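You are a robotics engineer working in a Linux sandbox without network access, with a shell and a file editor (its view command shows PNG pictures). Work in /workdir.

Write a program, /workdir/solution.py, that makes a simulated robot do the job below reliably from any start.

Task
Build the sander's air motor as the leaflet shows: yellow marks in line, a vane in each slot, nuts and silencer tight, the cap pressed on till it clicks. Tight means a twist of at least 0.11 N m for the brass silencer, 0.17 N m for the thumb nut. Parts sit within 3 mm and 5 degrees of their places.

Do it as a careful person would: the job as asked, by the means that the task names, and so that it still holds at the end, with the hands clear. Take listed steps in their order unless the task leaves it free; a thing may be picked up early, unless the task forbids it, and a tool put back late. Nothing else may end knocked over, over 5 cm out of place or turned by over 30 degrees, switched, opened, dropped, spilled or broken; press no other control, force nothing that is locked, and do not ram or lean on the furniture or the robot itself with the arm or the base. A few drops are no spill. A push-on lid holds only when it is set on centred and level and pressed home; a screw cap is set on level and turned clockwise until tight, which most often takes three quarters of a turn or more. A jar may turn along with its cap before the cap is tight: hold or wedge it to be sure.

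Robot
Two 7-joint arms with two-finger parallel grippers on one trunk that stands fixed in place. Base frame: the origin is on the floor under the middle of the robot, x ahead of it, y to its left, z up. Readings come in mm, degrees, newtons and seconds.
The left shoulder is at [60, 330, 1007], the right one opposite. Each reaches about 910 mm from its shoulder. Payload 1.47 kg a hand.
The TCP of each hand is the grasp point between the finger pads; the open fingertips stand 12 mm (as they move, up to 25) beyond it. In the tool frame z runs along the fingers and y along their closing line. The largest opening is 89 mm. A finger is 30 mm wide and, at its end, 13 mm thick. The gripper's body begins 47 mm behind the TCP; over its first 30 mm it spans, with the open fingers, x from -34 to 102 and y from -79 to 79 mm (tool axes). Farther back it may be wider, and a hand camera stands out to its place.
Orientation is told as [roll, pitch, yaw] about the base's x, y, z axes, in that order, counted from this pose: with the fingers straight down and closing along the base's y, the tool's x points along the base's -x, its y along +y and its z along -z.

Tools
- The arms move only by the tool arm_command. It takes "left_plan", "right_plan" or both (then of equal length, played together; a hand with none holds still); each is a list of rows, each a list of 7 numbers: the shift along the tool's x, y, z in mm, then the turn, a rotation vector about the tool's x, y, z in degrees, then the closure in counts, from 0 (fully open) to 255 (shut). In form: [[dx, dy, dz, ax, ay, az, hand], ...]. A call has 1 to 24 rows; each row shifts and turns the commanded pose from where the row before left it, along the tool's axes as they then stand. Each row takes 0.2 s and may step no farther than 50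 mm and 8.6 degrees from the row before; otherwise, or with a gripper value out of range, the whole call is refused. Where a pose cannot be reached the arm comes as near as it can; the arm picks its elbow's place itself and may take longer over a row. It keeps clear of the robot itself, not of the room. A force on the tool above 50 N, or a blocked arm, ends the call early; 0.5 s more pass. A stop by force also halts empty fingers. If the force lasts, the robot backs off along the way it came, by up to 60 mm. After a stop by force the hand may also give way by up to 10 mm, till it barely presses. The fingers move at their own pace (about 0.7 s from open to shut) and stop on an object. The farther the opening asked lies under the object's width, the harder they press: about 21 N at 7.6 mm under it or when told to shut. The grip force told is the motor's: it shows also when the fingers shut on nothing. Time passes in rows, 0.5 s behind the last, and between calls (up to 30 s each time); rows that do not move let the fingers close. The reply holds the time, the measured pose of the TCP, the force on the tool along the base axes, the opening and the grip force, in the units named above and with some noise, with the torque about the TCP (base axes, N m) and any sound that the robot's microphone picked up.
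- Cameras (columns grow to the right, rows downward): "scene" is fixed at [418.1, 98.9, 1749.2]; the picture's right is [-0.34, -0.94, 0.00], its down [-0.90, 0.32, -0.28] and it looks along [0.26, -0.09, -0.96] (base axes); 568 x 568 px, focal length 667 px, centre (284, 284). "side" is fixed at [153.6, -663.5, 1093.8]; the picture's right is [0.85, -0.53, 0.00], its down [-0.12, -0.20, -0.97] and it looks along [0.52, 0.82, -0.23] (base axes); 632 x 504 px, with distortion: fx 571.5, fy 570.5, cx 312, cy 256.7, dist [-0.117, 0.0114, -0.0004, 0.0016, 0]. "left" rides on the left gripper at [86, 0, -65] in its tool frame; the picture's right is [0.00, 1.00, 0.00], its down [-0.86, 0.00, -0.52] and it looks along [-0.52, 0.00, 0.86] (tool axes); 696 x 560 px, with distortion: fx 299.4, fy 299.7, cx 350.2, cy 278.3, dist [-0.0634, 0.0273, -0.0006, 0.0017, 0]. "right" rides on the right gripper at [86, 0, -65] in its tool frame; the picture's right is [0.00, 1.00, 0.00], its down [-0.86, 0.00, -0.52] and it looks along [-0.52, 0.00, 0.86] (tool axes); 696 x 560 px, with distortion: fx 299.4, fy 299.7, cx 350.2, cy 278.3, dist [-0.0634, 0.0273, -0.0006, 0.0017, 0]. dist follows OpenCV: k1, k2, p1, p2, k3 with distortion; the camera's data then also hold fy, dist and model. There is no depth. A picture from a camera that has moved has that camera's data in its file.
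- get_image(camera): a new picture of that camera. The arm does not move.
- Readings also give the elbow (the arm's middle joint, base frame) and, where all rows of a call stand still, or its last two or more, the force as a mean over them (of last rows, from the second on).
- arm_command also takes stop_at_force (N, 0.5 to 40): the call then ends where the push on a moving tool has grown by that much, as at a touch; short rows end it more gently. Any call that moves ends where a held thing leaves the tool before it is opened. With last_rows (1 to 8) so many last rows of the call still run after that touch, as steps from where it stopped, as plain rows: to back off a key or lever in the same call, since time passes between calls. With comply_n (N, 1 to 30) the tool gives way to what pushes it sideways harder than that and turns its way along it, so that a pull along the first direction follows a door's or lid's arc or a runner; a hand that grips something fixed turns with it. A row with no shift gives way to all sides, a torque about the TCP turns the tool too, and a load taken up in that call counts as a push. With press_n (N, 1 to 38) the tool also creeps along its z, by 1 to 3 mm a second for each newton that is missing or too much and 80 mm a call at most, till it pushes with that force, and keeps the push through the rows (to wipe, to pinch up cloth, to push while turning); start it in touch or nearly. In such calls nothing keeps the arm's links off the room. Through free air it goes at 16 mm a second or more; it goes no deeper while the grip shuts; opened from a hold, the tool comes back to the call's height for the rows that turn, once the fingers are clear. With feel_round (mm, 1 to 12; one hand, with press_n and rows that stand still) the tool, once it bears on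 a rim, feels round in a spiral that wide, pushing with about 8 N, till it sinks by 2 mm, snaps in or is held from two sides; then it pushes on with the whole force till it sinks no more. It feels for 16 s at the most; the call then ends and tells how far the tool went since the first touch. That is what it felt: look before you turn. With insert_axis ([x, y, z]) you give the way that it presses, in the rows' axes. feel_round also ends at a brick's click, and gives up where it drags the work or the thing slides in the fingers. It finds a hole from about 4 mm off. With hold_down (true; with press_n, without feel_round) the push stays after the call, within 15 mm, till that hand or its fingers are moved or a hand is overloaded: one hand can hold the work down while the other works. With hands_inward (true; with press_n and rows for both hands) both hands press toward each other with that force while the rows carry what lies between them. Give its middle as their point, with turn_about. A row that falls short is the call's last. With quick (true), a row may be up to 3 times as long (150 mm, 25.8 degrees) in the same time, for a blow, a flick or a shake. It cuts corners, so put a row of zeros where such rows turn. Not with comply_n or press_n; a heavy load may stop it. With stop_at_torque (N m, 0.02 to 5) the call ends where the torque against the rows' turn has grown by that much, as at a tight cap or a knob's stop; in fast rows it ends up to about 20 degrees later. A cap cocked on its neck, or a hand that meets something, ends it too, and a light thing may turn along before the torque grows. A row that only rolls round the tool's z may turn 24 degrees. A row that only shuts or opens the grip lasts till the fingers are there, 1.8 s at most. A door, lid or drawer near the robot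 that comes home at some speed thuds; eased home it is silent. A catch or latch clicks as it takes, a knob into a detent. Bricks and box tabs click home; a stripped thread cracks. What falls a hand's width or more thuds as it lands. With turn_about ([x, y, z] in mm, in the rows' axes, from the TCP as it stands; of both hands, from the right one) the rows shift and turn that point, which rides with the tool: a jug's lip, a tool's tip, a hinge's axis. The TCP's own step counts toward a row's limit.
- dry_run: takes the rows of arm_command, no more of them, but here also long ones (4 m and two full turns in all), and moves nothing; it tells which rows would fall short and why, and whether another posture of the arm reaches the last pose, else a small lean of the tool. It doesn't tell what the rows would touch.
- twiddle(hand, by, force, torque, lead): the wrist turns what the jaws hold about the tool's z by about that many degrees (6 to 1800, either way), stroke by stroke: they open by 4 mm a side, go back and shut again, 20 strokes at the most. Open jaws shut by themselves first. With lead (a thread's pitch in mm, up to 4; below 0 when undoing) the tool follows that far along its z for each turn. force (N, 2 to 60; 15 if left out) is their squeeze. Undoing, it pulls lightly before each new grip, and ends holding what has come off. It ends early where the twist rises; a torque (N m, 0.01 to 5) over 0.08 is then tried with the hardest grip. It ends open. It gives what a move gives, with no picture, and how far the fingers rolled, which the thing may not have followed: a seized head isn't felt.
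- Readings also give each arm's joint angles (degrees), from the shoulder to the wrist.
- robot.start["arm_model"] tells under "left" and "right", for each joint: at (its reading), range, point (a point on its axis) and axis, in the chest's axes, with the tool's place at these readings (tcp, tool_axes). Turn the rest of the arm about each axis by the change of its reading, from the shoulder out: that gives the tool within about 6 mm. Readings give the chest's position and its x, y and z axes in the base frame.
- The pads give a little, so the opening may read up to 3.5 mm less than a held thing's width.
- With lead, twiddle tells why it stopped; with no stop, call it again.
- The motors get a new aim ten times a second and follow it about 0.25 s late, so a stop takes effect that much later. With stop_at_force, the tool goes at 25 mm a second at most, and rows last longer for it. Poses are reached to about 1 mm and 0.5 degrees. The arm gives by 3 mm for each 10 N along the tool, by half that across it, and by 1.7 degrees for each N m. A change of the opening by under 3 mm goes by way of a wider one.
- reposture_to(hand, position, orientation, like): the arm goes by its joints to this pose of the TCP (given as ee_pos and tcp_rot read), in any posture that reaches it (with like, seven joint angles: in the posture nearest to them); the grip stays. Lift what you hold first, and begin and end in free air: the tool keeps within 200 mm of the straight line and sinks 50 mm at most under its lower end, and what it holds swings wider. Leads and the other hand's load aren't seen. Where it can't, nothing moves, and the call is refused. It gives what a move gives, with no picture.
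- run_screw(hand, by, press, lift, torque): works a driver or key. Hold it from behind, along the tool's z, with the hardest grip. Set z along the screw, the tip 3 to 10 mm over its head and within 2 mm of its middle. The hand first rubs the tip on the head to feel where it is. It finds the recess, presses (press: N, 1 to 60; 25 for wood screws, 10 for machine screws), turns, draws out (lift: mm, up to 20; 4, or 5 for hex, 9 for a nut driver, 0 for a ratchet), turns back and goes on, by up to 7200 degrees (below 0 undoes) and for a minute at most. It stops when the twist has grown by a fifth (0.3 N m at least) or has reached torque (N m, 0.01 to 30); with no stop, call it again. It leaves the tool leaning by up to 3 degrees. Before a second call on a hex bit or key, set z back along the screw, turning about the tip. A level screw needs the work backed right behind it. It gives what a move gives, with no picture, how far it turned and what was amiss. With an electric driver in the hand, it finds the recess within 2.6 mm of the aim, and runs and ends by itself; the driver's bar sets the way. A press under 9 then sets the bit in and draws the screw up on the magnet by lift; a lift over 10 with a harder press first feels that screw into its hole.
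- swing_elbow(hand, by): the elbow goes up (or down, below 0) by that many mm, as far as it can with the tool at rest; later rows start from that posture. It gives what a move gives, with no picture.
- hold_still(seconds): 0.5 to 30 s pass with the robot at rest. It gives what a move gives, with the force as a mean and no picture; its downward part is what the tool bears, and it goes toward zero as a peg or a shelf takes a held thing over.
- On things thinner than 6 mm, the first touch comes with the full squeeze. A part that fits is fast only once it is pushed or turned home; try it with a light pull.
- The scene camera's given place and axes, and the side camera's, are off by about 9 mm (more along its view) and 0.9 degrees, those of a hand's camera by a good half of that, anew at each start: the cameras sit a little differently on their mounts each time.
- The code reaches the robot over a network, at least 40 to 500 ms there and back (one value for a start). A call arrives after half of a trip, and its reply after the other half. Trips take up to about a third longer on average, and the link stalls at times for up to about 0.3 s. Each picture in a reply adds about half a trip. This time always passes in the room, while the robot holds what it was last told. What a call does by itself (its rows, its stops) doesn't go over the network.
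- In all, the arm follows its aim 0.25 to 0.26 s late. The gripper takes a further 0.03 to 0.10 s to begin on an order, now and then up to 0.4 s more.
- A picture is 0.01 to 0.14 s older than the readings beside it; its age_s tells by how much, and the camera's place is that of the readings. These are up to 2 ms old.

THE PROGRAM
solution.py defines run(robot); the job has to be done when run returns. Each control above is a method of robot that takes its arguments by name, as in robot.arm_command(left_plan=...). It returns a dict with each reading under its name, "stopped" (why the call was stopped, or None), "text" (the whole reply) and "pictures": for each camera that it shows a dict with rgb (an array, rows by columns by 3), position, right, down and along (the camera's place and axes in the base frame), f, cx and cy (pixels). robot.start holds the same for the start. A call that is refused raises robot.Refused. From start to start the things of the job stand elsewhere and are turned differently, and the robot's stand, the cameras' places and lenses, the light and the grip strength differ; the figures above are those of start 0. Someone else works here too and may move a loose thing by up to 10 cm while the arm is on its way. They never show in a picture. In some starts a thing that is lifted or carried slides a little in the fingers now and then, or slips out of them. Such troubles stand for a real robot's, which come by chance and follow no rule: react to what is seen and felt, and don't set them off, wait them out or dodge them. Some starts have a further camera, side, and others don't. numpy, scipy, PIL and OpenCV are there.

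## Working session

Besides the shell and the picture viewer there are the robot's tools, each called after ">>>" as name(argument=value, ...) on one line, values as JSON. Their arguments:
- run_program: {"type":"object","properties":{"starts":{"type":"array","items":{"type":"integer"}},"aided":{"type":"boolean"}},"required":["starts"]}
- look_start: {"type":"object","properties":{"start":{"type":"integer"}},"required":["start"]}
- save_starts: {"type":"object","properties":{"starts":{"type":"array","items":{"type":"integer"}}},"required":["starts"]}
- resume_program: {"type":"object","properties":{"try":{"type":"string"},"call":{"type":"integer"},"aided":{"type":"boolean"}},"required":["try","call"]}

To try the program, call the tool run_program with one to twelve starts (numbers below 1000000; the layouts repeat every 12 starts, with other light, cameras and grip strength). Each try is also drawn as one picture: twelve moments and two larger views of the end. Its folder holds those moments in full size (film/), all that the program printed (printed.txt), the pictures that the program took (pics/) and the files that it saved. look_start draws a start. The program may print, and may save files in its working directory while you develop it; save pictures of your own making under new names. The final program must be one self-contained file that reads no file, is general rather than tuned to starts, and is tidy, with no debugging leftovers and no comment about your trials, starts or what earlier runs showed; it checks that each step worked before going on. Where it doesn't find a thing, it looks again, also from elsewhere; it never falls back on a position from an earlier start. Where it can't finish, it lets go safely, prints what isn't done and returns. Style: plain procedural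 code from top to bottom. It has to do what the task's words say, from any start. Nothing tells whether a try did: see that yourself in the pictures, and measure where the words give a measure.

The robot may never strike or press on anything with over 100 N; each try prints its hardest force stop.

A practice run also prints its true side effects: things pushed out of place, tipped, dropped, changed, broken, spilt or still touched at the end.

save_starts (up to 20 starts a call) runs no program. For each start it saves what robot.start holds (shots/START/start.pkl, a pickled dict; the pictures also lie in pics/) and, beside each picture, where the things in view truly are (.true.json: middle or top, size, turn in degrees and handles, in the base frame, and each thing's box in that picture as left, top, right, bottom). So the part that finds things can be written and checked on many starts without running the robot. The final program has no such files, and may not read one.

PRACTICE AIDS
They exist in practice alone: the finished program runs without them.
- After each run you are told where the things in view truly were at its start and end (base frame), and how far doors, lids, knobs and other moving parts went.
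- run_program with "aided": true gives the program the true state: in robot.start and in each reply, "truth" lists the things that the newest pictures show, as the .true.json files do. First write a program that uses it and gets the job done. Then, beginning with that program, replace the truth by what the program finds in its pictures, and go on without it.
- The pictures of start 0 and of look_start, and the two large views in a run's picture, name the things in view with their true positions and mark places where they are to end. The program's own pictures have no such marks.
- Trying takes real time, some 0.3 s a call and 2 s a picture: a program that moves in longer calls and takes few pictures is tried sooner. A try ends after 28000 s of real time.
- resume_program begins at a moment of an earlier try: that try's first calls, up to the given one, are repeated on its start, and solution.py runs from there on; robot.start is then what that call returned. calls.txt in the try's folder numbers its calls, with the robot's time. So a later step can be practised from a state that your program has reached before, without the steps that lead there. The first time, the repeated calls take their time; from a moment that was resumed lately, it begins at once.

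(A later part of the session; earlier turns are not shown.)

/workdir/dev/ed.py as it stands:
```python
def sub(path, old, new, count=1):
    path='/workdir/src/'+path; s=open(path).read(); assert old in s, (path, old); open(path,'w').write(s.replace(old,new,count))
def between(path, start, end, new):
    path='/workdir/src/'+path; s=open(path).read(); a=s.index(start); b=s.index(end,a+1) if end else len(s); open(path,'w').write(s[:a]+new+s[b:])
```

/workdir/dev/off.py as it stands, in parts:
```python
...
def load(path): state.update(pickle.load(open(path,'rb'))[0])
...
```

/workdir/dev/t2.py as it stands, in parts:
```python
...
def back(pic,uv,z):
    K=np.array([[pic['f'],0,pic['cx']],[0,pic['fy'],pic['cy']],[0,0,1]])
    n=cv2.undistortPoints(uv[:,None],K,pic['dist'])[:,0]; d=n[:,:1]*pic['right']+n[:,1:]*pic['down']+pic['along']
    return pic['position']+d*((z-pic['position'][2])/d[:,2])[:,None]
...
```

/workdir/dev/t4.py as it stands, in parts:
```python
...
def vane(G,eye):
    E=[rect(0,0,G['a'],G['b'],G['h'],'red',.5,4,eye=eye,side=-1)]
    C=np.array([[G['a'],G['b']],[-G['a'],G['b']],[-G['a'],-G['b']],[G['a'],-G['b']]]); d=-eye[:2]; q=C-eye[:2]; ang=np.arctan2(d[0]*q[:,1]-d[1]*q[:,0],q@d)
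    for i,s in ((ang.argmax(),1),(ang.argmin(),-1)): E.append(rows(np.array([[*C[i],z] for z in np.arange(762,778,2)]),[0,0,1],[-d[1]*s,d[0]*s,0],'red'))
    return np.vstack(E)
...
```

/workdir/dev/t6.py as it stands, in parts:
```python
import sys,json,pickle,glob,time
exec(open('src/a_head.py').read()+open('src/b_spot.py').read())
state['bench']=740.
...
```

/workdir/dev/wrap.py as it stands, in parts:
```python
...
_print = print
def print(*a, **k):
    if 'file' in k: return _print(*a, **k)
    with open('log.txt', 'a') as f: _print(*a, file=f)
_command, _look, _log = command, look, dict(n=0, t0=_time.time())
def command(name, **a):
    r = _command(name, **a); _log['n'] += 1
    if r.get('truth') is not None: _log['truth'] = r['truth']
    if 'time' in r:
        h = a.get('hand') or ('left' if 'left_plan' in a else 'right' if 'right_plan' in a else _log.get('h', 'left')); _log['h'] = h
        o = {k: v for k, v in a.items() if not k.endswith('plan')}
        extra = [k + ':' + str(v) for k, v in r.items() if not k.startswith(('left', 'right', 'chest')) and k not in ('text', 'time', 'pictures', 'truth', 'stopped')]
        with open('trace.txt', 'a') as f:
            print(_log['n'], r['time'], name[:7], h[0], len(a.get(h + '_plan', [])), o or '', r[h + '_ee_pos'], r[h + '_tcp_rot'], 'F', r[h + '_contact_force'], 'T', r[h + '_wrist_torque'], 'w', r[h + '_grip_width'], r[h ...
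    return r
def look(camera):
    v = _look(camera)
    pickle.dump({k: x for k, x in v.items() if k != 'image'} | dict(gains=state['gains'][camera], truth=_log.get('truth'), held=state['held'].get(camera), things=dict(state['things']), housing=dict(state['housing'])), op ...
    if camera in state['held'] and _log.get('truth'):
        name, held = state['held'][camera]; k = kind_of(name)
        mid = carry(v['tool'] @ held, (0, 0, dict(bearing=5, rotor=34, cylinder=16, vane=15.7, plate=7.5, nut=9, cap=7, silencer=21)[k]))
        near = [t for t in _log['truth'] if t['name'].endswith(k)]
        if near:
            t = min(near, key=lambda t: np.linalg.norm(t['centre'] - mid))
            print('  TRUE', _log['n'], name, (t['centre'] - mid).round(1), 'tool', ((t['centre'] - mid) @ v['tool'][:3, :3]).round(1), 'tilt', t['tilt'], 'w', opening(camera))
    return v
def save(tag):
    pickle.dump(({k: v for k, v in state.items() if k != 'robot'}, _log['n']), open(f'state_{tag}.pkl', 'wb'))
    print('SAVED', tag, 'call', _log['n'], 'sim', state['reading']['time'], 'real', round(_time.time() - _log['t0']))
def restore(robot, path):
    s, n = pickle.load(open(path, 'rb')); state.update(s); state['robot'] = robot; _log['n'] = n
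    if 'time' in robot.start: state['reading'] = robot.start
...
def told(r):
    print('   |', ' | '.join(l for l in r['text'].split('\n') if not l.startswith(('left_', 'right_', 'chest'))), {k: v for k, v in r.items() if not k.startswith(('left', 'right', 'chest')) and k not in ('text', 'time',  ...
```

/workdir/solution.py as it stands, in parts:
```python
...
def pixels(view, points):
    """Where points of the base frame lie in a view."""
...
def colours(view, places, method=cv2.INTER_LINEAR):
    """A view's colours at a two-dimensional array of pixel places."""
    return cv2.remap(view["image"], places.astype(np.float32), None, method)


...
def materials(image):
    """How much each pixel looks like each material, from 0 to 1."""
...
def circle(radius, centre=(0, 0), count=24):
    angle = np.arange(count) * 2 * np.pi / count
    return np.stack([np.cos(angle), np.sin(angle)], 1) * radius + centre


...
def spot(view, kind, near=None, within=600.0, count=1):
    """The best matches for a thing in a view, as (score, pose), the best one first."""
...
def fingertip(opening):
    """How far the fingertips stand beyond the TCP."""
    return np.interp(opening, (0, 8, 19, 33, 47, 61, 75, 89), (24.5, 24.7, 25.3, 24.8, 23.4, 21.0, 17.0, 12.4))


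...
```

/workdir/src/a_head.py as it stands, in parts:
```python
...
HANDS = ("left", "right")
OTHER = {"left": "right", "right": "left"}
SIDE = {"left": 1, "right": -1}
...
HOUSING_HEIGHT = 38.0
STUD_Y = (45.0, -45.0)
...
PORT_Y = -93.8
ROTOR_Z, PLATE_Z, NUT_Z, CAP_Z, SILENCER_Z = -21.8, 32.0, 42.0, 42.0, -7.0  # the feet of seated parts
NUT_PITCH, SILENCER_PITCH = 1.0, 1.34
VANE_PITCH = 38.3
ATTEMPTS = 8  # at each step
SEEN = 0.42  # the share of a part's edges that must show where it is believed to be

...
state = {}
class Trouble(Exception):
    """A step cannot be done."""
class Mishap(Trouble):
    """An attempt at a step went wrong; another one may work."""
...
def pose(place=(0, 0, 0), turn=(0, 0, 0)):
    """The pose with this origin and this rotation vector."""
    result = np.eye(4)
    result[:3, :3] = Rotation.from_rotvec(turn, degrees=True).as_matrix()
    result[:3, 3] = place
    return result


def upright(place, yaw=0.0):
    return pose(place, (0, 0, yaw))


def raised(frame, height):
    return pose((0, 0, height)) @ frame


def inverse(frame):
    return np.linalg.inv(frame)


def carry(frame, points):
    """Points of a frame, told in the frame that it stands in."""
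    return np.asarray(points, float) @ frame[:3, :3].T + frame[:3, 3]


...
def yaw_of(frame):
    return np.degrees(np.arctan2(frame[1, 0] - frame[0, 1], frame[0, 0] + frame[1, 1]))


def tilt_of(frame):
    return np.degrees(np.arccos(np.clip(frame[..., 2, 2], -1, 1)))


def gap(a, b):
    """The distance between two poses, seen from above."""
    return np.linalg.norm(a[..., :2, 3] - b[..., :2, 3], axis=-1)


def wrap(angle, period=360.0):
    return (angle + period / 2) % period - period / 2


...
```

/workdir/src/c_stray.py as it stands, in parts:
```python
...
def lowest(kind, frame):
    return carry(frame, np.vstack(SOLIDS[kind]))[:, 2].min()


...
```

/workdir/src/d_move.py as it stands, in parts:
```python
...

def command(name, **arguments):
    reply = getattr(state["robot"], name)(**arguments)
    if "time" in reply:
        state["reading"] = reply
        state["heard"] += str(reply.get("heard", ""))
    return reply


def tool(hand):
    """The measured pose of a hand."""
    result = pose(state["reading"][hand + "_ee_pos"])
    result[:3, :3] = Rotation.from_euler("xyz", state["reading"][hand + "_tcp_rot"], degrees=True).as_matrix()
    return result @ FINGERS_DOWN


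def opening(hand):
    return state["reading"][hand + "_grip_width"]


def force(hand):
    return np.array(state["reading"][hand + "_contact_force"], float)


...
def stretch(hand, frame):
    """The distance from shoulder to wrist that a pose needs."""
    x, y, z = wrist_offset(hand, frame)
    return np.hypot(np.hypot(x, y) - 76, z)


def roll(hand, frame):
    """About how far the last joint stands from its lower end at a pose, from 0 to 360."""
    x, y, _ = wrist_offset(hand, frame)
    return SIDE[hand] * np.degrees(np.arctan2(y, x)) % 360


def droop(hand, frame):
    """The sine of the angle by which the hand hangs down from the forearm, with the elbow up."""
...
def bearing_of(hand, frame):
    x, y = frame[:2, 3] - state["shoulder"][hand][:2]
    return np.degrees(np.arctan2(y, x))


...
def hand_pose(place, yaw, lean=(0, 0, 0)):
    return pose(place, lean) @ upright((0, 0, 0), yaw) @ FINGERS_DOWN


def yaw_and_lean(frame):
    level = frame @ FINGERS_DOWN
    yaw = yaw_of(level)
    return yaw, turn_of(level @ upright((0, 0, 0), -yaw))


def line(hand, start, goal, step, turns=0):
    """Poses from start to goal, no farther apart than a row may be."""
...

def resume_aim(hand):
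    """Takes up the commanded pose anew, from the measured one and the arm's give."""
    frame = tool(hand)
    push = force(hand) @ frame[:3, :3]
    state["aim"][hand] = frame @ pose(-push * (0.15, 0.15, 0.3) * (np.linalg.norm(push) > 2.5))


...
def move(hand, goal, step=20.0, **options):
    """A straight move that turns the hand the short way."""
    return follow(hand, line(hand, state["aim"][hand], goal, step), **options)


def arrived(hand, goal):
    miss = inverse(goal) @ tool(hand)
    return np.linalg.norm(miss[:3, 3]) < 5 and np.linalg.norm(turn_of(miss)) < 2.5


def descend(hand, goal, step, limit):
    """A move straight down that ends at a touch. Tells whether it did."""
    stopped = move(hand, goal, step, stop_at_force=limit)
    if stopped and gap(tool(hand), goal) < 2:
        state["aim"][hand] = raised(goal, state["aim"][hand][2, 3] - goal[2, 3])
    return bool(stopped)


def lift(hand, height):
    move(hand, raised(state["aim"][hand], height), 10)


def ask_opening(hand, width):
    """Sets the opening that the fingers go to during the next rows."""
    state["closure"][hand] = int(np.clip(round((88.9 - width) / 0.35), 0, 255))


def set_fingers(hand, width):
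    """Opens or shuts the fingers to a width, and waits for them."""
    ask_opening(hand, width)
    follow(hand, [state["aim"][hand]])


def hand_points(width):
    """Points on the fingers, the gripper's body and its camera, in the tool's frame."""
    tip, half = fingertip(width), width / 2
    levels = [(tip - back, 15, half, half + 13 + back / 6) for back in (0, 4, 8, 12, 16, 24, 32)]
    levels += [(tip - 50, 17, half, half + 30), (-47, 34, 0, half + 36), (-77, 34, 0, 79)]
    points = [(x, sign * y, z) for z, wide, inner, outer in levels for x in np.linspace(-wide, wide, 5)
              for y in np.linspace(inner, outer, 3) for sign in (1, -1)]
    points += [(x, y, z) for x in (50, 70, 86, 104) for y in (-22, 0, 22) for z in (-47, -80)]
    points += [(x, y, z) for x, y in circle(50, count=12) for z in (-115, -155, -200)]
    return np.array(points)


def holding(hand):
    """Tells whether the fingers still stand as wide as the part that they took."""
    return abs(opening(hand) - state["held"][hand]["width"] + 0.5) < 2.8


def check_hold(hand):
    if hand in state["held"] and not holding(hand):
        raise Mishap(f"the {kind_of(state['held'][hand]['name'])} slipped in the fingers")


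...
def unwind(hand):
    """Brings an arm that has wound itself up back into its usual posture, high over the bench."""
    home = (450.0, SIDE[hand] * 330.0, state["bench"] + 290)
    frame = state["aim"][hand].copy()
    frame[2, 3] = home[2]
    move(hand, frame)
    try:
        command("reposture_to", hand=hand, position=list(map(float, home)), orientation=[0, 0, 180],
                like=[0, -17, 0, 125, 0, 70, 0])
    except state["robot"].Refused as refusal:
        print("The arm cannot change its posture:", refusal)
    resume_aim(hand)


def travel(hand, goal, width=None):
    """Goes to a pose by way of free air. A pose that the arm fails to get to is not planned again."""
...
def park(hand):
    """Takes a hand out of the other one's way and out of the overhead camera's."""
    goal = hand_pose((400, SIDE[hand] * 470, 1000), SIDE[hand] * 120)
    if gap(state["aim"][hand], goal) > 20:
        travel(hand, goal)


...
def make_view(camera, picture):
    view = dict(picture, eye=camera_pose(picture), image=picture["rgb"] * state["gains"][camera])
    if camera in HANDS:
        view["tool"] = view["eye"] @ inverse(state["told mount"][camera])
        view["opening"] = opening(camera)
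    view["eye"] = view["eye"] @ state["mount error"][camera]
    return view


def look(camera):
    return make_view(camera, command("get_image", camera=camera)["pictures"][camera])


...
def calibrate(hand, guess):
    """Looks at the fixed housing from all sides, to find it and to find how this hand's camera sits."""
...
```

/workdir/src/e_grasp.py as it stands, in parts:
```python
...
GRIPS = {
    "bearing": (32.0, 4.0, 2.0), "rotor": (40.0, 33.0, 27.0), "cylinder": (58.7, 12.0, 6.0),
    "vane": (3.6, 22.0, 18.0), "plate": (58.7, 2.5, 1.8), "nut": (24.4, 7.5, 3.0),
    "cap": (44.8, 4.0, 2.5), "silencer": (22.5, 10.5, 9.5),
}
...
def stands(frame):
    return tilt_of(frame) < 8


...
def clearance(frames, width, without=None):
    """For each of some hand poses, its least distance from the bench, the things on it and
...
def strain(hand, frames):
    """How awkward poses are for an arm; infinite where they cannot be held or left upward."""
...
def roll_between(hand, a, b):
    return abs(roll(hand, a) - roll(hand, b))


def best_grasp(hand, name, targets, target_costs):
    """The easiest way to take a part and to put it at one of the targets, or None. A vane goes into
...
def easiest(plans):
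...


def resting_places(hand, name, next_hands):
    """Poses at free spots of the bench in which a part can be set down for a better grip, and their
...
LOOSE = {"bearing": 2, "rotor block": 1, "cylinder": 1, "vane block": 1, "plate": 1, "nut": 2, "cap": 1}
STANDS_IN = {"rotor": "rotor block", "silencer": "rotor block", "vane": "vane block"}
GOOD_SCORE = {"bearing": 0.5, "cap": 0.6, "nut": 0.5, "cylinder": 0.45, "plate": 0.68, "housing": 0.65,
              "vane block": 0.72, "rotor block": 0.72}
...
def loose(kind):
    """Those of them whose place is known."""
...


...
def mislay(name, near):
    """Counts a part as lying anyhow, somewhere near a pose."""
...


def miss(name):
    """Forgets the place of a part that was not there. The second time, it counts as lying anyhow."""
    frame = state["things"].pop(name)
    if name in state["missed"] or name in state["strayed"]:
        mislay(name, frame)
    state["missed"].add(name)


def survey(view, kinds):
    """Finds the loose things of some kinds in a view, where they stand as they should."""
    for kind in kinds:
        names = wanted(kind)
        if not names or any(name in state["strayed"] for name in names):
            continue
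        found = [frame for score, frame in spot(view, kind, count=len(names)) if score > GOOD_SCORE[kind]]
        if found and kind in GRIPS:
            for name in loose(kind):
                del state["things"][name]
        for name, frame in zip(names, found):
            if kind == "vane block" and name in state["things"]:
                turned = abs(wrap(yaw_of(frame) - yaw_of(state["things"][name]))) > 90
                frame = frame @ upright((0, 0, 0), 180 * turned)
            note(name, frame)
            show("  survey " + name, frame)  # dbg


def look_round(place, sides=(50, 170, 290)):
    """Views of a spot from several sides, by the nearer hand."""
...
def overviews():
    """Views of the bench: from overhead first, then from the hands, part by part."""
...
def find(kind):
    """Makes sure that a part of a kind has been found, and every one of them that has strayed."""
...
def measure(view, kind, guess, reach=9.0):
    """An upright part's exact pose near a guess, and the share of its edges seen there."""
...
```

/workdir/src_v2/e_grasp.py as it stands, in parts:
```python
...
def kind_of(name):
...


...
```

```bash
cd /workdir; python3 - <<'E'
exec(open('/workdir/dev/ed.py').read())
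sub('d_move.py','''    points += [(x, y, z) for x, y in circle(50, count=12) for z in (-115, -155, -200)]
''','''    points += [(x, y, z) for radius, z in ((50, -115), (50, -155), (55, -200), (75, -247)) for x, y in circle(radius, count=12)]
''')
between('d_move.py','def command(','    if "time" in reply','''def command(name, **arguments):
    try:
        reply = getattr(state["robot"], name)(**arguments)
    except state["robot"].Refused as refusal:
        raise Mishap(f"the robot refused: {refusal}") from refusal
''')
between('d_move.py','''    try:
        command("reposture_to"''','    resume_aim(hand)','''    command("reposture_to", hand=hand, position=list(map(float, home)), orientation=[0, 0, 180],
            like=[0, -17, 0, 125, 0, 70, 0])
''')
between('e_grasp.py','def miss(','def survey','''def miss(name):
    """Forgets where the parts of a kind are, as one was not there. The second time, that one counts as lying anyhow."""
    if name in state["missed"] or name in state["strayed"]:
        mislay(name, state["things"][name])
    else:
        for other in set(loose(kind_of(name))) - set(state["strayed"]):
            del state["things"][other]
    state["missed"].add(name)
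    raise Mishap(f"the {kind_of(name)} could not be gripped")


''')
sub('e_grasp.py','''one was not there. The second time, that one counts as lying anyhow."""''','''one was not as expected, and ends the attempt.
    The second time, that one counts as lying anyhow."""''')
E
cat > src/f_handle.py <<'E'


# ---------------------------------------------------------------- taking and placing

def spun(frame, period=15):
    return [frame @ upright((0, 0, 0), yaw) for yaw in range(0, 360, period)]


def sight(plan):
    """Goes over an upright part, measures where it stands, and gives the plan anew for that place."""
    hand, name = plan["hand"], plan["name"]
    travel(hand, raised(state["things"][name] @ plan["grip"], 40), min(89, GRIPS[kind_of(name)][0] + 30))
    part, share = measure(look(hand), kind_of(name), state["things"][name])
    show(f"  {name} seen {share:.2f} off {gap(part, state['things'][name]):.1f}", part)  # dbg
    if share < SEEN:
        miss(name)
    state["things"][name] = part
    return best_grasp(hand, name, *plan["targets"]) or miss(name)


def grasp(plan):
    """Takes a part as planned and lifts it. The fingertips feel for what a flat part lies on."""
    hand, name, width, grip = plan["hand"], plan["name"], plan["width"], plan["grip"]
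    kind, part = kind_of(name), state["things"][name]
    goal = part @ grip
    print(f"  grasp {name} {hand} w {width} cost {plan['cost']:.0f} lean {180 - tilt_of(goal):.0f} droop {droop(hand, goal):.2f} roll {roll(hand, goal):.0f} -> lean {180 - tilt_of(plan['target'] @ grip):.0f} droop {droop(hand, plan['target'] @ grip):.2f} roll {roll(hand, plan['target'] @ grip):.0f} tilt {tilt_of(plan['target']):.0f} at", plan['target'][:3, 3].round())  # dbg
    travel(hand, raised(goal, 24), width + plan["gape"])
    flat = carry(goal, hand_points(width))[:, 2].min() < lowest(kind, part) + 1 and not stands(part)
    descend(hand, raised(goal, -2.5 * flat), 1.5 if flat else 4, 3 if flat else 6)
    if tool(hand)[2, 3] > goal[2, 3] + 2.5 or not arrived(hand, goal):
        print("  touched on the way down", tool(hand)[2, 3] - goal[2, 3], force(hand))  # dbg
        lift(hand, 30)
        miss(name)
    print("  down", tool(hand)[:3, 3] - goal[:3, 3], force(hand), state["reading"][hand + "_joint angles"])  # dbg
    set_fingers(hand, 0)
    in_hand = inverse(tool(hand)) @ part
    in_hand[1, 3] = inverse(grip)[1, 3]
    if kind == "vane" and stands(part):
        in_hand[:3, :3] = inverse(grip)[:3, :3]
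    state["held"][hand] = {"name": name, "width": width, "pose": in_hand, "origin": part}
    if not holding(hand):
        print("  not held", opening(hand))  # dbg
        del state["held"][hand]
        set_fingers(hand, max(width, opening(hand)) + plan["gape"])
        lift(hand, 30)
        miss(name)
    state["taken"].add(name)
    del state["things"][name]
    lift(hand, 30)
    check_hold(hand)


def release(hand):
    """Opens the fingers and draws them up. Gives the name of the part that they held."""
    look(hand)  # dbg
    held = state["held"].pop(hand)
    set_fingers(hand, held["width"] + 8)
    lift(hand, 30)
    return held["name"]


def feel_in(hand, width=3):
    """Feels round with the held part, which rests on something, till it sinks or is held from two sides."""
    down = [float(part) for part in -tool(hand)[2, :3]]
    follow(hand, [state["aim"][hand]] * 3, press_n=8, feel_round=width, insert_axis=down)
    told(state["reading"])  # dbg


def set_down(hand, place, hover, into_block=False):
    """Lowers the held part onto the bench or into its block, and lets go of it."""
    goal = place @ inverse(state["held"][hand]["pose"])
    travel(hand, raised(goal, hover))
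    descend(hand, raised(goal, -3), 1.5, 3)
    if into_block and tool(hand)[2, 3] > goal[2, 3] + 8 and holding(hand):
        feel_in(hand, 5)
        descend(hand, raised(state["aim"][hand], goal[2, 3] - state["aim"][hand][2, 3]), 1.5, 3)
    print("  set down", tool(hand)[:3, 3] - goal[:3, 3], force(hand), state["reading"][hand + "_joint angles"])  # dbg
    lift(hand, 0.8)
    name = release(hand)
    if into_block or stands(place) and name not in state["strayed"]:
        state["taken"].discard(name)
        state["things"][name] = place
    else:
        mislay(name, place)


def put_back(hand):
    """Frees a hand after a mishap: what it still holds goes back to where it came from."""
    held = state["held"][hand]
    set_fingers(hand, 0)
    if opening(hand) < 1:
        mislay(state["held"].pop(hand)["name"], tool(hand))
        return
    look(hand)  # dbg
    held["width"] = opening(hand)
    set_down(hand, held["origin"], 45, kind_of(held["name"]) in STANDS_IN and held["name"] not in state["strayed"])


def fetch(kind, places, entry, hands=HANDS):
    """Takes a part of a kind and brings it over one of some places of the housing's frame, higher
    than its entry height. A part that cannot go there as it lies is first set down in a better
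    way; strays come first. Gives the hand and that place."""
    targets = state["things"]["housing"] @ np.array(places)
    for _ in range(5):
        find(kind)
        plan = None
        for names in ([name for name in loose(kind) if name in state["strayed"]], loose(kind)):
            plan = (plan or easiest(best_grasp(hand, name, targets, 0) for name in names for hand in hands)
                    or easiest(best_grasp(hand, name, *resting_places(hand, name, hands)) for name in names for hand in HANDS))
        if not plan:
            miss(loose(kind)[0])
        hand = plan["hand"]
        park(OTHER[hand])
        if stands(state["things"][plan["name"]]):
            plan = sight(plan)
        grasp(plan)
        if plan["targets"][0] is targets:
            place = inverse(state["things"]["housing"]) @ plan["target"]
            travel(hand, raised(state["housing"][hand] @ place @ inverse(state["held"][hand]["pose"]), entry + 10))
            look(hand)  # dbg
            return hand, place
        set_down(hand, plan["target"], 15)
    raise Mishap(f"the {kind} could not be set upright")


NUDGES = [(0, 0), (0, 0), (0, 0.7), (0, -0.7), (0.8, 0), (-0.8, 0), (0, 0), (0.7, 1.2), (-0.7, -1.2), (-0.7, 1.2), (0.7, -1.2)]


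def lower(hand, seat, entry, end, enough, limit=7.0):
    """Lowers the held part from above its entry height to its end height, or till it rests lower
    than enough. Wherever it lands on an edge it tries a little aside, and at last it feels round."""
    in_hand = state["held"][hand]["pose"]
    height = entry + 7
    for nudge in NUDGES + [None]:
        if nudge:
            goal = seat @ pose((*nudge, 0)) @ inverse(in_hand)
            move(hand, raised(goal, height + 2.5))
        else:
            feel_in(hand, 5)
            goal[:2, 3] = state["aim"][hand][:2, 3]
        touched = holding(hand) and descend(hand, raised(goal, end), limit / 3, limit)
        height = (tool(hand) @ in_hand)[2, 3] - seat[2, 3]
        show(f"  lower {nudge} {touched} F {force(hand)}", inverse(seat) @ tool(hand) @ in_hand)  # dbg
        if height < enough or not holding(hand):
            return
    raise Mishap(f"the {kind_of(state['held'][hand]['name'])} does not go in")


def press(place, newtons=0, hands=HANDS):
    """Touches a spot of the housing's frame with shut fingertips, and presses on it if asked.
    Gives the height over that spot at which it was felt in the end."""
    options = []
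    for hand in hands:
        aim = state["aim"][hand]
        point = carry(state["housing"][hand], place) + (0, 0, fingertip(0))
        frames = np.array([hand_pose(point, yaw) for yaw in yaw_and_lean(aim)[0] + np.arange(0, 360, 15)])
        costs = (strain(hand, frames) + 0.05 * roll_between(hand, frames, aim) + 0.1 * gap(frames, aim)
                 + 10 * np.maximum(0, 7 - clearance(raised(frames, 7), 0)))
        options.append((costs.min(), hand, frames[costs.argmin()]))
    _, hand, goal = min(options, key=lambda option: option[0])
    park(OTHER[hand])
    travel(hand, raised(goal, 14), 0)
    descend(hand, raised(goal, -5), 2, 4)
    print("  touch", hand, tool(hand)[2, 3] - goal[2, 3], force(hand))  # dbg
    if newtons and np.linalg.norm(force(hand)) > 2 or newtons and tool(hand)[2, 3] > goal[2, 3] - 3.5:
        follow(hand, [state["aim"][hand]] * 10, press_n=newtons)
        print("  pressed", tool(hand)[2, 3] - goal[2, 3], force(hand), state["heard"][-8:])  # dbg
    height = tool(hand)[2, 3] - goal[2, 3]
    move(hand, raised(goal, 35), 10)
    return height


def views_of(place):
    """Views of a spot of the housing's frame, each with the housing's pose for it: first by the
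    hand that is there, then from all sides."""
    point = state["things"]["housing"] @ place
    hand = min(HANDS, key=lambda h: gap(state["aim"][h], point))
    yield look(hand), state["housing"][hand]
    for view in look_round(point[:3, 3]):
        yield view, state["housing"][view["hand"]]


def check_seat(name, place):
    """Makes sure by eye that a part sits at its place in the housing's frame. Gives its pose there."""
    kind = kind_of(name)
    state["things"][name] = state["things"]["housing"] @ place
    for view, housing in views_of(place):
        found, share = measure(view, kind, housing @ place, 2)
        show(f"  {kind} seated {share:.2f}", inverse(housing @ place) @ found)  # dbg
        if share > 0.35 and gap(found, housing @ place) < 2.5:
            return inverse(housing) @ found
    mislay(name, state["things"][name])
    raise Mishap(f"the {kind} does not sit at its place")


def slot(angle, radius=14.2, z=14.5):
    """A vane's pose over the rotor's slot at an angle, in the housing's frame."""
    return upright((0, 0, z), angle) @ pose((radius, 0, 0))


def count_vanes(expected):
    """Looks which slots of the rotor are empty. Tells whether as many as expected hold a vane."""
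    fill = np.zeros(5)
    for view, housing in views_of(pose()):
        rotor, share = measure(view, "slots", housing @ upright((0, 0, ROTOR_Z), state["rotor yaw"]), 1)
        if share < SEEN:
            continue
        state["rotor yaw"] = yaw_of(inverse(housing) @ rotor)
        angles = state["rotor yaw"] + 72 * np.arange(5)
        tops = np.array([carry(housing @ slot(angle, 0, 31), np.linspace((11, 0, 0), (18, 0, 0), 8)) for angle in angles])
        fill = np.maximum(fill, materials(colours(view, pixels(view, tops)))["brown"].mean(1))
        print("  slots", round(share, 2), angles.round() % 360, fill)  # dbg
        state["empty slots"] = np.flatnonzero(fill < 0.4)
        taken = [name for name in state["taken"] if kind_of(name) == "vane"]
        for name, angle in zip(taken, angles[fill >= 0.4]):
            state["things"][name] = state["things"]["housing"] @ slot(angle, z=0.3)
        if len(state["empty slots"]) == 5 - expected:
            return True
    return False


# ---------------------------------------------------------------- turning things tight

def reach_round(foot, height, width, yaw=None):
    """Sets the open fingers of the better hand upright round a part that stands at a spot of the
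    housing's frame, with their tips at a height over its foot. Gives the hand."""
    goals = {}
    for hand in HANDS:
        point = carry(state["housing"][hand], foot) + (0, 0, height + fingertip(width))
        ahead = bearing_of(hand, pose(point)) - 45 if yaw is None else yaw_of(state["housing"][hand]) + yaw
        goals[hand] = hand_pose(point, ahead)
    hand = min(HANDS, key=lambda h: stretch(h, goals[h]))
    park(OTHER[hand])
    travel(hand, raised(goals[hand], 25), width + 10)
    if descend(hand, goals[hand], 3, 5):
        lift(hand, 30)
        raise Mishap("the fingers do not get round the part")
    return hand


def stroke(hand, width, angle, pitch):
    """Grips, turns clockwise, opens and turns back. Tells whether the twist rose on the way;
    the hand then stays where that happened."""
    count = int(np.ceil(abs(angle) / 24))
    step = angle / count
    ask_opening(hand, width - 8)
    shut = state["closure"][hand]
    ask_opening(hand, width + 8)
    wide = state["closure"][hand]
    rows = ([[0, 0, 0, 0, 0, 0, shut]] + [[0, 0, pitch * step / 360, 0, 0, step, shut]] * count
            + [[0, 0, 0, 0, 0, 0, wide]] + [[0, 0, 0, 0, 0, -step, wide]] * count)
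    stopped = command("arm_command", **{hand + "_plan": rows}, stop_at_torque=0.1)["stopped"]
    if stopped:
        print("  stroke", stopped)  # dbg
        resume_aim(hand)
    else:
        state["aim"][hand] = raised(state["aim"][hand], -pitch * angle / 360)
    return bool(stopped)


def twist(hand, angle):
    """Rolls the hand clockwise by a small angle and gives the torque that then resists it."""
    rows = [[0, 0, 0, 0, 0, turn, state["closure"][hand]] for turn in (angle, 0, 0)]
    command("arm_command", **{hand + "_plan": rows})
    state["aim"][hand] = state["aim"][hand] @ upright((0, 0, 0), angle)
    return state["reading"][hand + "_wrist_torque"][2]
E
cat > src/g_steps.py <<'E'


# ---------------------------------------------------------------- the steps

def find_housing():
    """The housing's rough pose, and the overhead view that shows it."""
    for hand in HANDS:
        park(hand)
    view = look("scene")
    score, guess = spot(view, "housing")[0]
    show(f"housing {score:.2f}", guess)  # dbg
    if score < GOOD_SCORE["housing"]:
        raise Mishap("the housing is not to be seen")
    return raised(guess, HOUSING_HEIGHT), view


def get_ready():
    guess, view = find_housing()
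    for hand in ("right", "left"):
        calibrate(hand, guess)
    housing = state["things"]["housing"] = state["housing"]["left"]
    state["bench"] = np.mean([state["housing"][hand][2, 3] for hand in HANDS]) - HOUSING_HEIGHT
    offset = pose((*(housing[:2, 3] - guess[:2, 3]), 0))
    state["mount error"]["scene"] = inverse(view["eye"]) @ offset @ view["eye"]
    survey(next(overviews()), LOOSE)


def fit_bearing(height):
    hand, place = fetch("bearing", spun(pose((0, 0, height + 7.8))), 2)
    place = raised(place, -7.8)
    lower(hand, state["housing"][hand] @ place, 10, 6.8, 8.3)
    name = release(hand)
    felt = press((0, 0, height + 10), 15)
    check_seat(name, place)
    if abs(felt) > 2.5:
        raise Trouble("the bearing does not go home")


def fit_rotor():
    hand, place = fetch("rotor", spun(pose((0, 0, ROTOR_Z))), 22)
    lower(hand, state["housing"][hand] @ place, 22, -3, 9)
    state["rotor yaw"] = yaw_of(check_seat(release(hand), place))


def fit_cylinder():
    hand, place = fetch("cylinder", [pose()], 52)
    lower(hand, state["housing"][hand] @ place, 52, -3, 12)
    check_seat(release(hand), place)
    if not count_vanes(0):
        raise Trouble("the rotor's slots cannot be made out")


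def fit_vane():
    """A vane goes in where the bore is a little wider than it needs. It then swings the rotor on,
    which brings the next slot there, and is let go where the bore keeps it deep in its slot."""
    empty = state["empty slots"]
    angle = ((state["rotor yaw"] + 72 * empty - 165) % 360).min() + 165
    hand, place = fetch("vane", spun(slot(angle), 180), 17.5, ["right"])
    facing, housing = inverse(slot(angle)) @ place, state["housing"][hand]
    rotor, share = measure(look(hand), "slots", housing @ upright((0, 0, ROTOR_Z), angle), 1)
    show(f"  rotor {share:.2f} for {angle:.1f}", inverse(housing) @ rotor)  # dbg
    if share > SEEN:
        angle += wrap(yaw_of(inverse(housing) @ rotor) - angle, 72)
        housing = upright(np.r_[(rotor[:2, 3] + housing[:2, 3]) / 2, housing[2, 3]], yaw_of(housing))
    lower(hand, housing @ slot(angle) @ facing, 17.5, 0, 7, 4)
    if holding(hand):
        grip = facing @ inverse(state["held"][hand]["pose"])
        follow(hand, [housing @ slot(*at) @ grip for at in np.linspace((angle, 14.2), (156, 13.4), 12)[1:]])
        print("  swung", force(hand))  # dbg
    name = release(hand)
    if not count_vanes(6 - len(empty)):
        mislay(name, housing)
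        raise Mishap("the vane is not in its slot")


def fit_plate():
    hand, place = fetch("plate", spun(pose((0, 0, PLATE_Z)), 180), 19)
    lower(hand, state["housing"][hand] @ place, 19, -3, 10)
    check_seat(release(hand), place)


def set_on_thread(kind, feet, entry):
    """Sets a nut or the silencer on one of some threads, given by where its foot is to end."""
    hand, place = fetch(kind, [frame for foot in feet for frame in spun(pose(foot) @ pose((0, 0, 4)))], entry - 4)
    place = raised(place, -4)
    lower(hand, state["housing"][hand] @ place, entry, 0, entry + 8, 4)
    if holding(hand):
        feel_in(hand)
        show("  felt", inverse(state["housing"][hand] @ place) @ tool(hand) @ state["held"][hand]["pose"])  # dbg
    check_seat(release(hand), raised(place, THREAD_START))


def set_nut():
    seated = [state["things"][name] for name in state["taken"] if kind_of(name) == "nut"]
    free = [y for y in STUD_Y if all(gap(nut, state["things"]["housing"] @ pose((0, y, 0))) > 10 for nut in seated)]
    set_on_thread("nut", [(0, y, NUT_Z) for y in free], 12)


def tighten_nut(y):
    """Quick strokes run the nut nearly down; the last turn and the twist are done with the hardest grip."""
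    width, height = GRIPS["nut"][0], THREAD_START
    for _ in range(3):
        hand = reach_round((0, y, NUT_Z + max(0, height)), 8.5, width)
        for _ in range(max(1, int((height - 1) / NUT_PITCH * 360 / 264))):
            if stroke(hand, width, 264, NUT_PITCH):
                set_fingers(hand, 0)
                for _ in range(3):
                    twist(hand, -24)
                set_fingers(hand, width + 8)
                break
        for _ in range(3):
            stopped = command("twiddle", hand=hand, by=720, lead=NUT_PITCH, torque=NUT_TORQUE)["stopped"] or ""
            told(state["reading"])  # dbg
            resume_aim(hand)
            if stopped:
                break
        set_fingers(hand, width + 8)
        lift(hand, 30)
        height = press((0, y, NUT_Z + 18))
        if "torque" in stopped and abs(height) < 2:
            return
    raise Trouble("the nut does not get tight")


def fit_cap():
    hand, place = fetch("cap", spun(pose((0, 0, CAP_Z + 1))), 6)
    state["heard"] = ""
    lower(hand, state["housing"][hand] @ place, 6, -2, 1.5, 5)
    check_seat(release(hand), place)
    for newtons in (15, 25, 35):
        press((0, 0, CAP_Z + 14.7), newtons)
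        if "snap" in state["heard"] or "click" in state["heard"]:
            return
    raise Trouble("the cap did not click")


def set_silencer():
    set_on_thread("silencer", [(0, PORT_Y, SILENCER_Z)], 10)


def tighten_silencer():
    """Quarter turns keep the pads on the silencer's flats; the last one goes in small steps, by feel."""
    width, height = GRIPS["silencer"][0], THREAD_START
    for _ in range(3):
        hand = reach_round((0, PORT_Y, SILENCER_Z + max(0, height)), 10, width, -45)
        first_yaw, torque = yaw_and_lean(state["aim"][hand])[0], 0
        for _ in range(int(height / SILENCER_PITCH * 4) + 4):
            if stroke(hand, width, 90, SILENCER_PITCH):
                break
        for _ in range(4):
            set_fingers(hand, 0)
            while torque < SILENCER_TORQUE and wrap(first_yaw - yaw_and_lean(state["aim"][hand])[0]) < 92:
                torque = twist(hand, 4)
                print("  twist", torque, opening(hand), force(hand))  # dbg
            set_fingers(hand, width + 8)
            if torque >= SILENCER_TORQUE:
                break
            move(hand, state["aim"][hand] @ upright((0, 0, 0), -90))
        lift(hand, 45)
        height = press((0, PORT_Y, SILENCER_Z + 42))
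        if torque >= SILENCER_TORQUE and abs(height) < 2:
            return
    raise Trouble("the silencer does not get tight")


STEPS = [
    ("finding the housing", get_ready),
    ("lower bearing", fit_bearing, -10),
    ("rotor", fit_rotor),
    ("cylinder", fit_cylinder),
    *[(f"vane {k + 1}", fit_vane) for k in range(5)],
    ("end plate", fit_plate),
    ("upper bearing", fit_bearing, PLATE_Z + 5),
    *[(f"nut {k + 1}", set_nut) for k in range(2)],
    *[(f"tightening nut {k + 1}", tighten_nut, y) for k, y in enumerate(STUD_Y)],
    ("cap", fit_cap),
    ("silencer", set_silencer),
    ("tightening the silencer", tighten_silencer),
]


def persist(title, step, *arguments):
    """Does a step, and after a mishap frees the hands and begins it anew."""
    for attempt in range(1, ATTEMPTS + 1):
        try:
            for hand in list(state["held"]):
                put_back(hand)
            return step(*arguments)
        except Mishap as mishap:
            if attempt == ATTEMPTS:
                raise
            print(f"{title}: {mishap}; trying again")
            for hand in HANDS:
                resume_aim(hand)


def clear_hands():
    for hand in HANDS:
        park(hand)


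def run(robot):
    begin(robot)
    for done, step in enumerate(STEPS):
        try:
            persist(*step)
        except Trouble as trouble:
            print(f"Stopped: {trouble}. Not done: {', '.join(title for title, *_ in STEPS[done:])}.")
            break
    else:
        print("The air motor is built.")
    try:
        persist("clearing the hands", clear_hands)
    except Trouble as trouble:
        print(f"The hands are not clear: {trouble}.")
E
python3 - <<'E'
exec(open('/workdir/dev/ed.py').read())
sub('a_head.py','''NUT_PITCH, SILENCER_PITCH = 1.0, 1.34
''','''NUT_PITCH, SILENCER_PITCH = 1.0, 1.34
THREAD_START = 6.3  # how high over its seat a nut or the silencer rests before it is turned
NUT_TORQUE, SILENCER_TORQUE = 0.24, 0.17  # N m, with a margin over the 0.17 and 0.11 that count as tight
''')
sub('d_move.py','''        view["opening"] = opening(camera)
''','''        view["hand"], view["opening"] = camera, opening(camera)
''')
sub('f_handle.py','''    if newtons and np.linalg.norm(force(hand)) > 2 or newtons and tool(hand)[2, 3] > goal[2, 3] - 3.5:
''','''    if touched and newtons:
''')
sub('f_handle.py','''    descend(hand, raised(goal, -5), 2, 4)
''','''    touched = descend(hand, raised(goal, -5), 2, 4)
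''')
s=open('/workdir/dev/wrap.py').read()
s=s.replace("""'J7', r[h + '_joint angles'][6], r['stopped'] or '', *extra""","""'J', [round(j) for j in r[h + '_joint angles']], (r['stopped'] or '')[:70], *[e for e in extra if not e.startswith('stopped in')]""")
s=s.replace("name, held = state['held'][camera]; k","name, held = state['held'][camera]['name'], state['held'][camera]['pose']; k")
s=s.replace("if not l.startswith(('left_', 'right_', 'chest'))), {k: v for k, v in r.items() if not k.startswith(('left', 'right', 'chest')) and k not in ('text', 'time', 'pictures', 'truth')})","if not l.startswith(('left_', 'right_', 'chest', 'time')))[:260])")
s=s.replace("things=dict(state['things']),","things=dict(state['things']), bench=state['bench'],")
open('/workdir/dev/wrap.py','w').write(s)
E
cat > dev/full.py <<'E'
import traceback
_begin, _persist, _run, _follow = begin, persist, run, follow
ALL = list(STEPS)
def begin(robot):
    global STEPS
    _begin(robot) if not RESUME else restore(robot, RESUME)
    STEPS = [s for k, s in enumerate(ALL) if (k >= state.get('next', 0)) and (k in ONLY if ONLY else True)]
    _log['rng'] = np.random.default_rng(int(abs(state['reading']['left_ee_pos'][0]) * 10)); _log['chaos'] = dict(CHAOS)
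def persist(title, step, *a):
    print('==', title)
    try:
        _persist(title, step, *a)
    except Trouble as e:
        _print('FAILED', title, repr(e)); print(traceback.format_exc()); look('scene'); raise
    k = [s[0] for s in ALL].index(title) + 1 if title in [s[0] for s in ALL] else 99
    state['next'] = k; save(str(k))
    if k == len(ALL): _print('ALL DONE')
def follow(hand, poses, **o):
    held = state['held'].get(hand)
    if held and not o and len(poses) > 8 and _log['chaos'].get(kind_of(held['name']), 0) > 0 and held['name'] not in state['strayed']:
        rng = _log['rng']; _log['chaos'][kind_of(held['name'])] -= 1
        k = rng.integers(3, max(4, len(poses) // 2)); _follow(hand, poses[:k])
        at = state['aim'][hand]; ahead = np.radians(bearing_of(hand, at))
        lean = pose(turn=rng.choice([-1, 1]) * rng.uniform(35, 60) * np.array([np.cos(ahead), np.sin(ahead), 0]))
        tipped = raised(at, 25); tipped[:3, :3] = lean[:3, :3] @ at[:3, :3]
        _follow(hand, line(hand, at, tipped, 20)); print('  CHAOS drop', held['name'], at[:3, 3].round())
        set_fingers(hand, held['width'] + 25); ask_opening(hand, 0); _follow(hand, line(hand, state['aim'][hand], at, 20))
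        return 'the held thing left the tool'
    return _follow(hand, poses, **o)
def run(robot):
    try:
        _run(robot)
    except Exception as e:
        print(traceback.format_exc()); _print('CRASH', repr(e))
E
cat > dev/mk.sh <<'E'
#!/bin/bash
# mk.sh [resume pickle] [list of step numbers] [chaos dict]
cd /workdir && (cat src/[a-y]_*.py dev/wrap.py; echo "RESUME, ONLY, CHAOS = '$1', ${2:-None}, ${3:-dict()}"; cat dev/full.py) > solution.py && python3 -m py_compile solution.py
E
cat > dev/p1.py <<'E'
exec(open('/workdir/dev/off.py').read())
def show(*a): pass
class R: pass
for n in map(int,sys.argv[1:]):
    r=R(); r.start=pickle.load(open(f'/workdir/shots/{n}/start.pkl','rb')); state.clear(); begin(r)
    v=make_view('scene',r.start['pictures']['scene'])
    sc,g=spot(v,'housing')[0]
    H=upright((680,60,778)); state['housing']={h:H for h in HANDS}; state['things']['housing']=H
    v['eye']=pose((*(H[:2,3]-g[:2,3]),0))@v['eye']
    t=time.time(); survey(v,LOOSE); out=[]
    for h in HANDS: state['aim'][h]=hand_pose((400, SIDE[h] * 470, 1000), SIDE[h] * 120)
    def go(kind,places,hands=HANDS):
        if not loose(kind): out.append('MISSING '+kind); return pose()
        p=easiest(best_grasp(h,nm,H@np.array(places),0) for nm in loose(kind) for h in hands)
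        if p is None: out.append('XXXX '+kind); return pose()
        a,b=state['things'][p['name']]@p['grip'],p['target']@p['grip']
        if kind!='vane': out.append(f"{kind[:3]} {p['hand'][0]}{180-tilt_of(a):.0f} {droop(p['hand'],a):.2f} {droop(p['hand'],b):.2f}")
        state['taken'].add(p['name']); state['things'][p['name']]=p['target']
        if kind=='vane': del state['things'][p['name']]
        return inverse(H)@p['target']
    go('bearing',spun(pose((0,0,-2.2)))); go('rotor',spun(pose((0,0,ROTOR_Z)))); go('cylinder',[pose()])
    for k in range(5): go('vane',spun(slot(231),180),['right'])
    go('plate',spun(pose((0,0,32)),180)); go('bearing',spun(pose((0,0,44.8))))
    p=go('nut',[f for y in STUD_Y for f in spun(pose((0,y,46)))]); go('nut',spun(pose((0,-p[1,3],46))))
    go('cap',spun(pose((0,0,43)))); go('silencer',spun(pose((0,PORT_Y,-3))))
    print(n,round(time.time()-t),'s',' | '.join(out))
E
export OMP_NUM_THREADS=1; dev/mk.sh && python3 dev/p1.py 0 1 2 3 4 5 6 7 8 9 10 11; python3 -m pyflakes solution.py 2>&1 | head
```

```text
0 19 s bea l0 0.58 0.87 | rot l25 0.63 0.45 | cyl l0 0.76 0.88 | pla r15 0.59 0.82 | bea l0 0.59 0.91 | nut r10 0.80 0.86 | nut r30 0.52 0.45 | cap r10 0.72 0.87 | sil l30 0.52 0.50
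1 22 s bea l0 0.54 0.87 | rot l15 0.76 0.61 | cyl l0 0.75 0.88 | pla r15 0.73 0.82 | bea l0 0.58 0.91 | nut r20 0.70 0.65 | nut r20 0.76 0.74 | cap r10 0.67 0.87 | sil l20 0.73 0.61
2 16 s bea l0 0.66 0.87 | rot l10 0.84 0.71 | cyl l0 0.85 0.88 | pla r15 0.69 0.82 | bea l0 0.55 0.91 | nut r5 0.80 0.91 | nut r30 0.53 0.50 | cap r10 0.62 0.87 | sil l15 0.75 0.71
3 17 s bea l0 0.60 0.87 | rot l5 0.87 0.80 | cyl l0 0.74 0.88 | pla r15 0.75 0.82 | bea l0 0.69 0.91 | nut r10 0.79 0.86 | nut r25 0.60 0.62 | cap r10 0.47 0.87 | sil l15 0.77 0.71
4 14 s bea l0 0.66 0.87 | rot l35 0.45 0.39 | cyl l0 0.74 0.88 | pla r15 0.48 0.82 | bea l0 0.80 0.91 | nut r5 0.76 0.91 | nut r20 0.61 0.74 | cap r10 0.65 0.87 | sil l30 0.55 0.50
5 16 s bea l0 0.66 0.87 | rot l25 0.64 0.45 | cyl l0 0.76 0.88 | pla l0 0.79 0.90 | bea l0 0.55 0.91 | nut r15 0.74 0.79 | nut r25 0.60 0.58 | cap r10 0.79 0.87 | sil l20 0.71 0.61
6 20 s bea l0 0.53 0.87 | rot l15 0.78 0.61 | cyl l0 0.79 0.88 | pla r15 0.61 0.82 | bea l0 0.56 0.91 | nut r20 0.68 0.65 | nut r40 0.41 0.25 | cap r10 0.67 0.87 | sil l25 0.61 0.59
7 12 s bea l0 0.62 0.87 | rot l30 0.57 0.47 | cyl l0 0.89 0.88 | pla r15 0.78 0.82 | bea l0 0.82 0.91 | nut r30 0.52 0.36 | nut r40 0.41 0.25 | cap r10 0.74 0.87 | sil l30 0.54 0.50
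8 21 s bea l0 0.65 0.87 | rot l25 0.64 0.45 | cyl l0 0.81 0.88 | pla r35 0.47 0.47 | bea l0 0.58 0.91 | nut r5 0.73 0.91 | nut r30 0.63 0.71 | cap r10 0.61 0.87 | sil l30 0.55 0.50
9 16 s bea l0 0.65 0.87 | rot l35 0.47 0.39 | cyl l0 0.87 0.88 | pla r15 0.70 0.82 | bea l0 0.61 0.91 | nut r15 0.74 0.79 | nut l20 0.69 0.60 | cap r10 0.72 0.87 | sil l35 0.46 0.41
10 14 s bea l0 0.65 0.87 | rot l10 0.83 0.73 | cyl l0 0.70 0.88 | pla r15 0.59 0.82 | bea l0 0.59 0.91 | nut r5 0.85 0.91 | nut r25 0.60 0.58 | cap r10 0.68 0.87 | sil l10 0.83 0.83
11 14 s bea l0 0.64 0.87 | rot l25 0.67 0.79 | cyl l0 0.75 0.88 | pla r15 0.62 0.82 | bea l0 0.64 0.91 | nut r10 0.83 0.86 | nut r20 0.67 0.74 | cap r10 0.72 0.87 | sil l15 0.77 0.71
python3.13: No module named pyflakes
```

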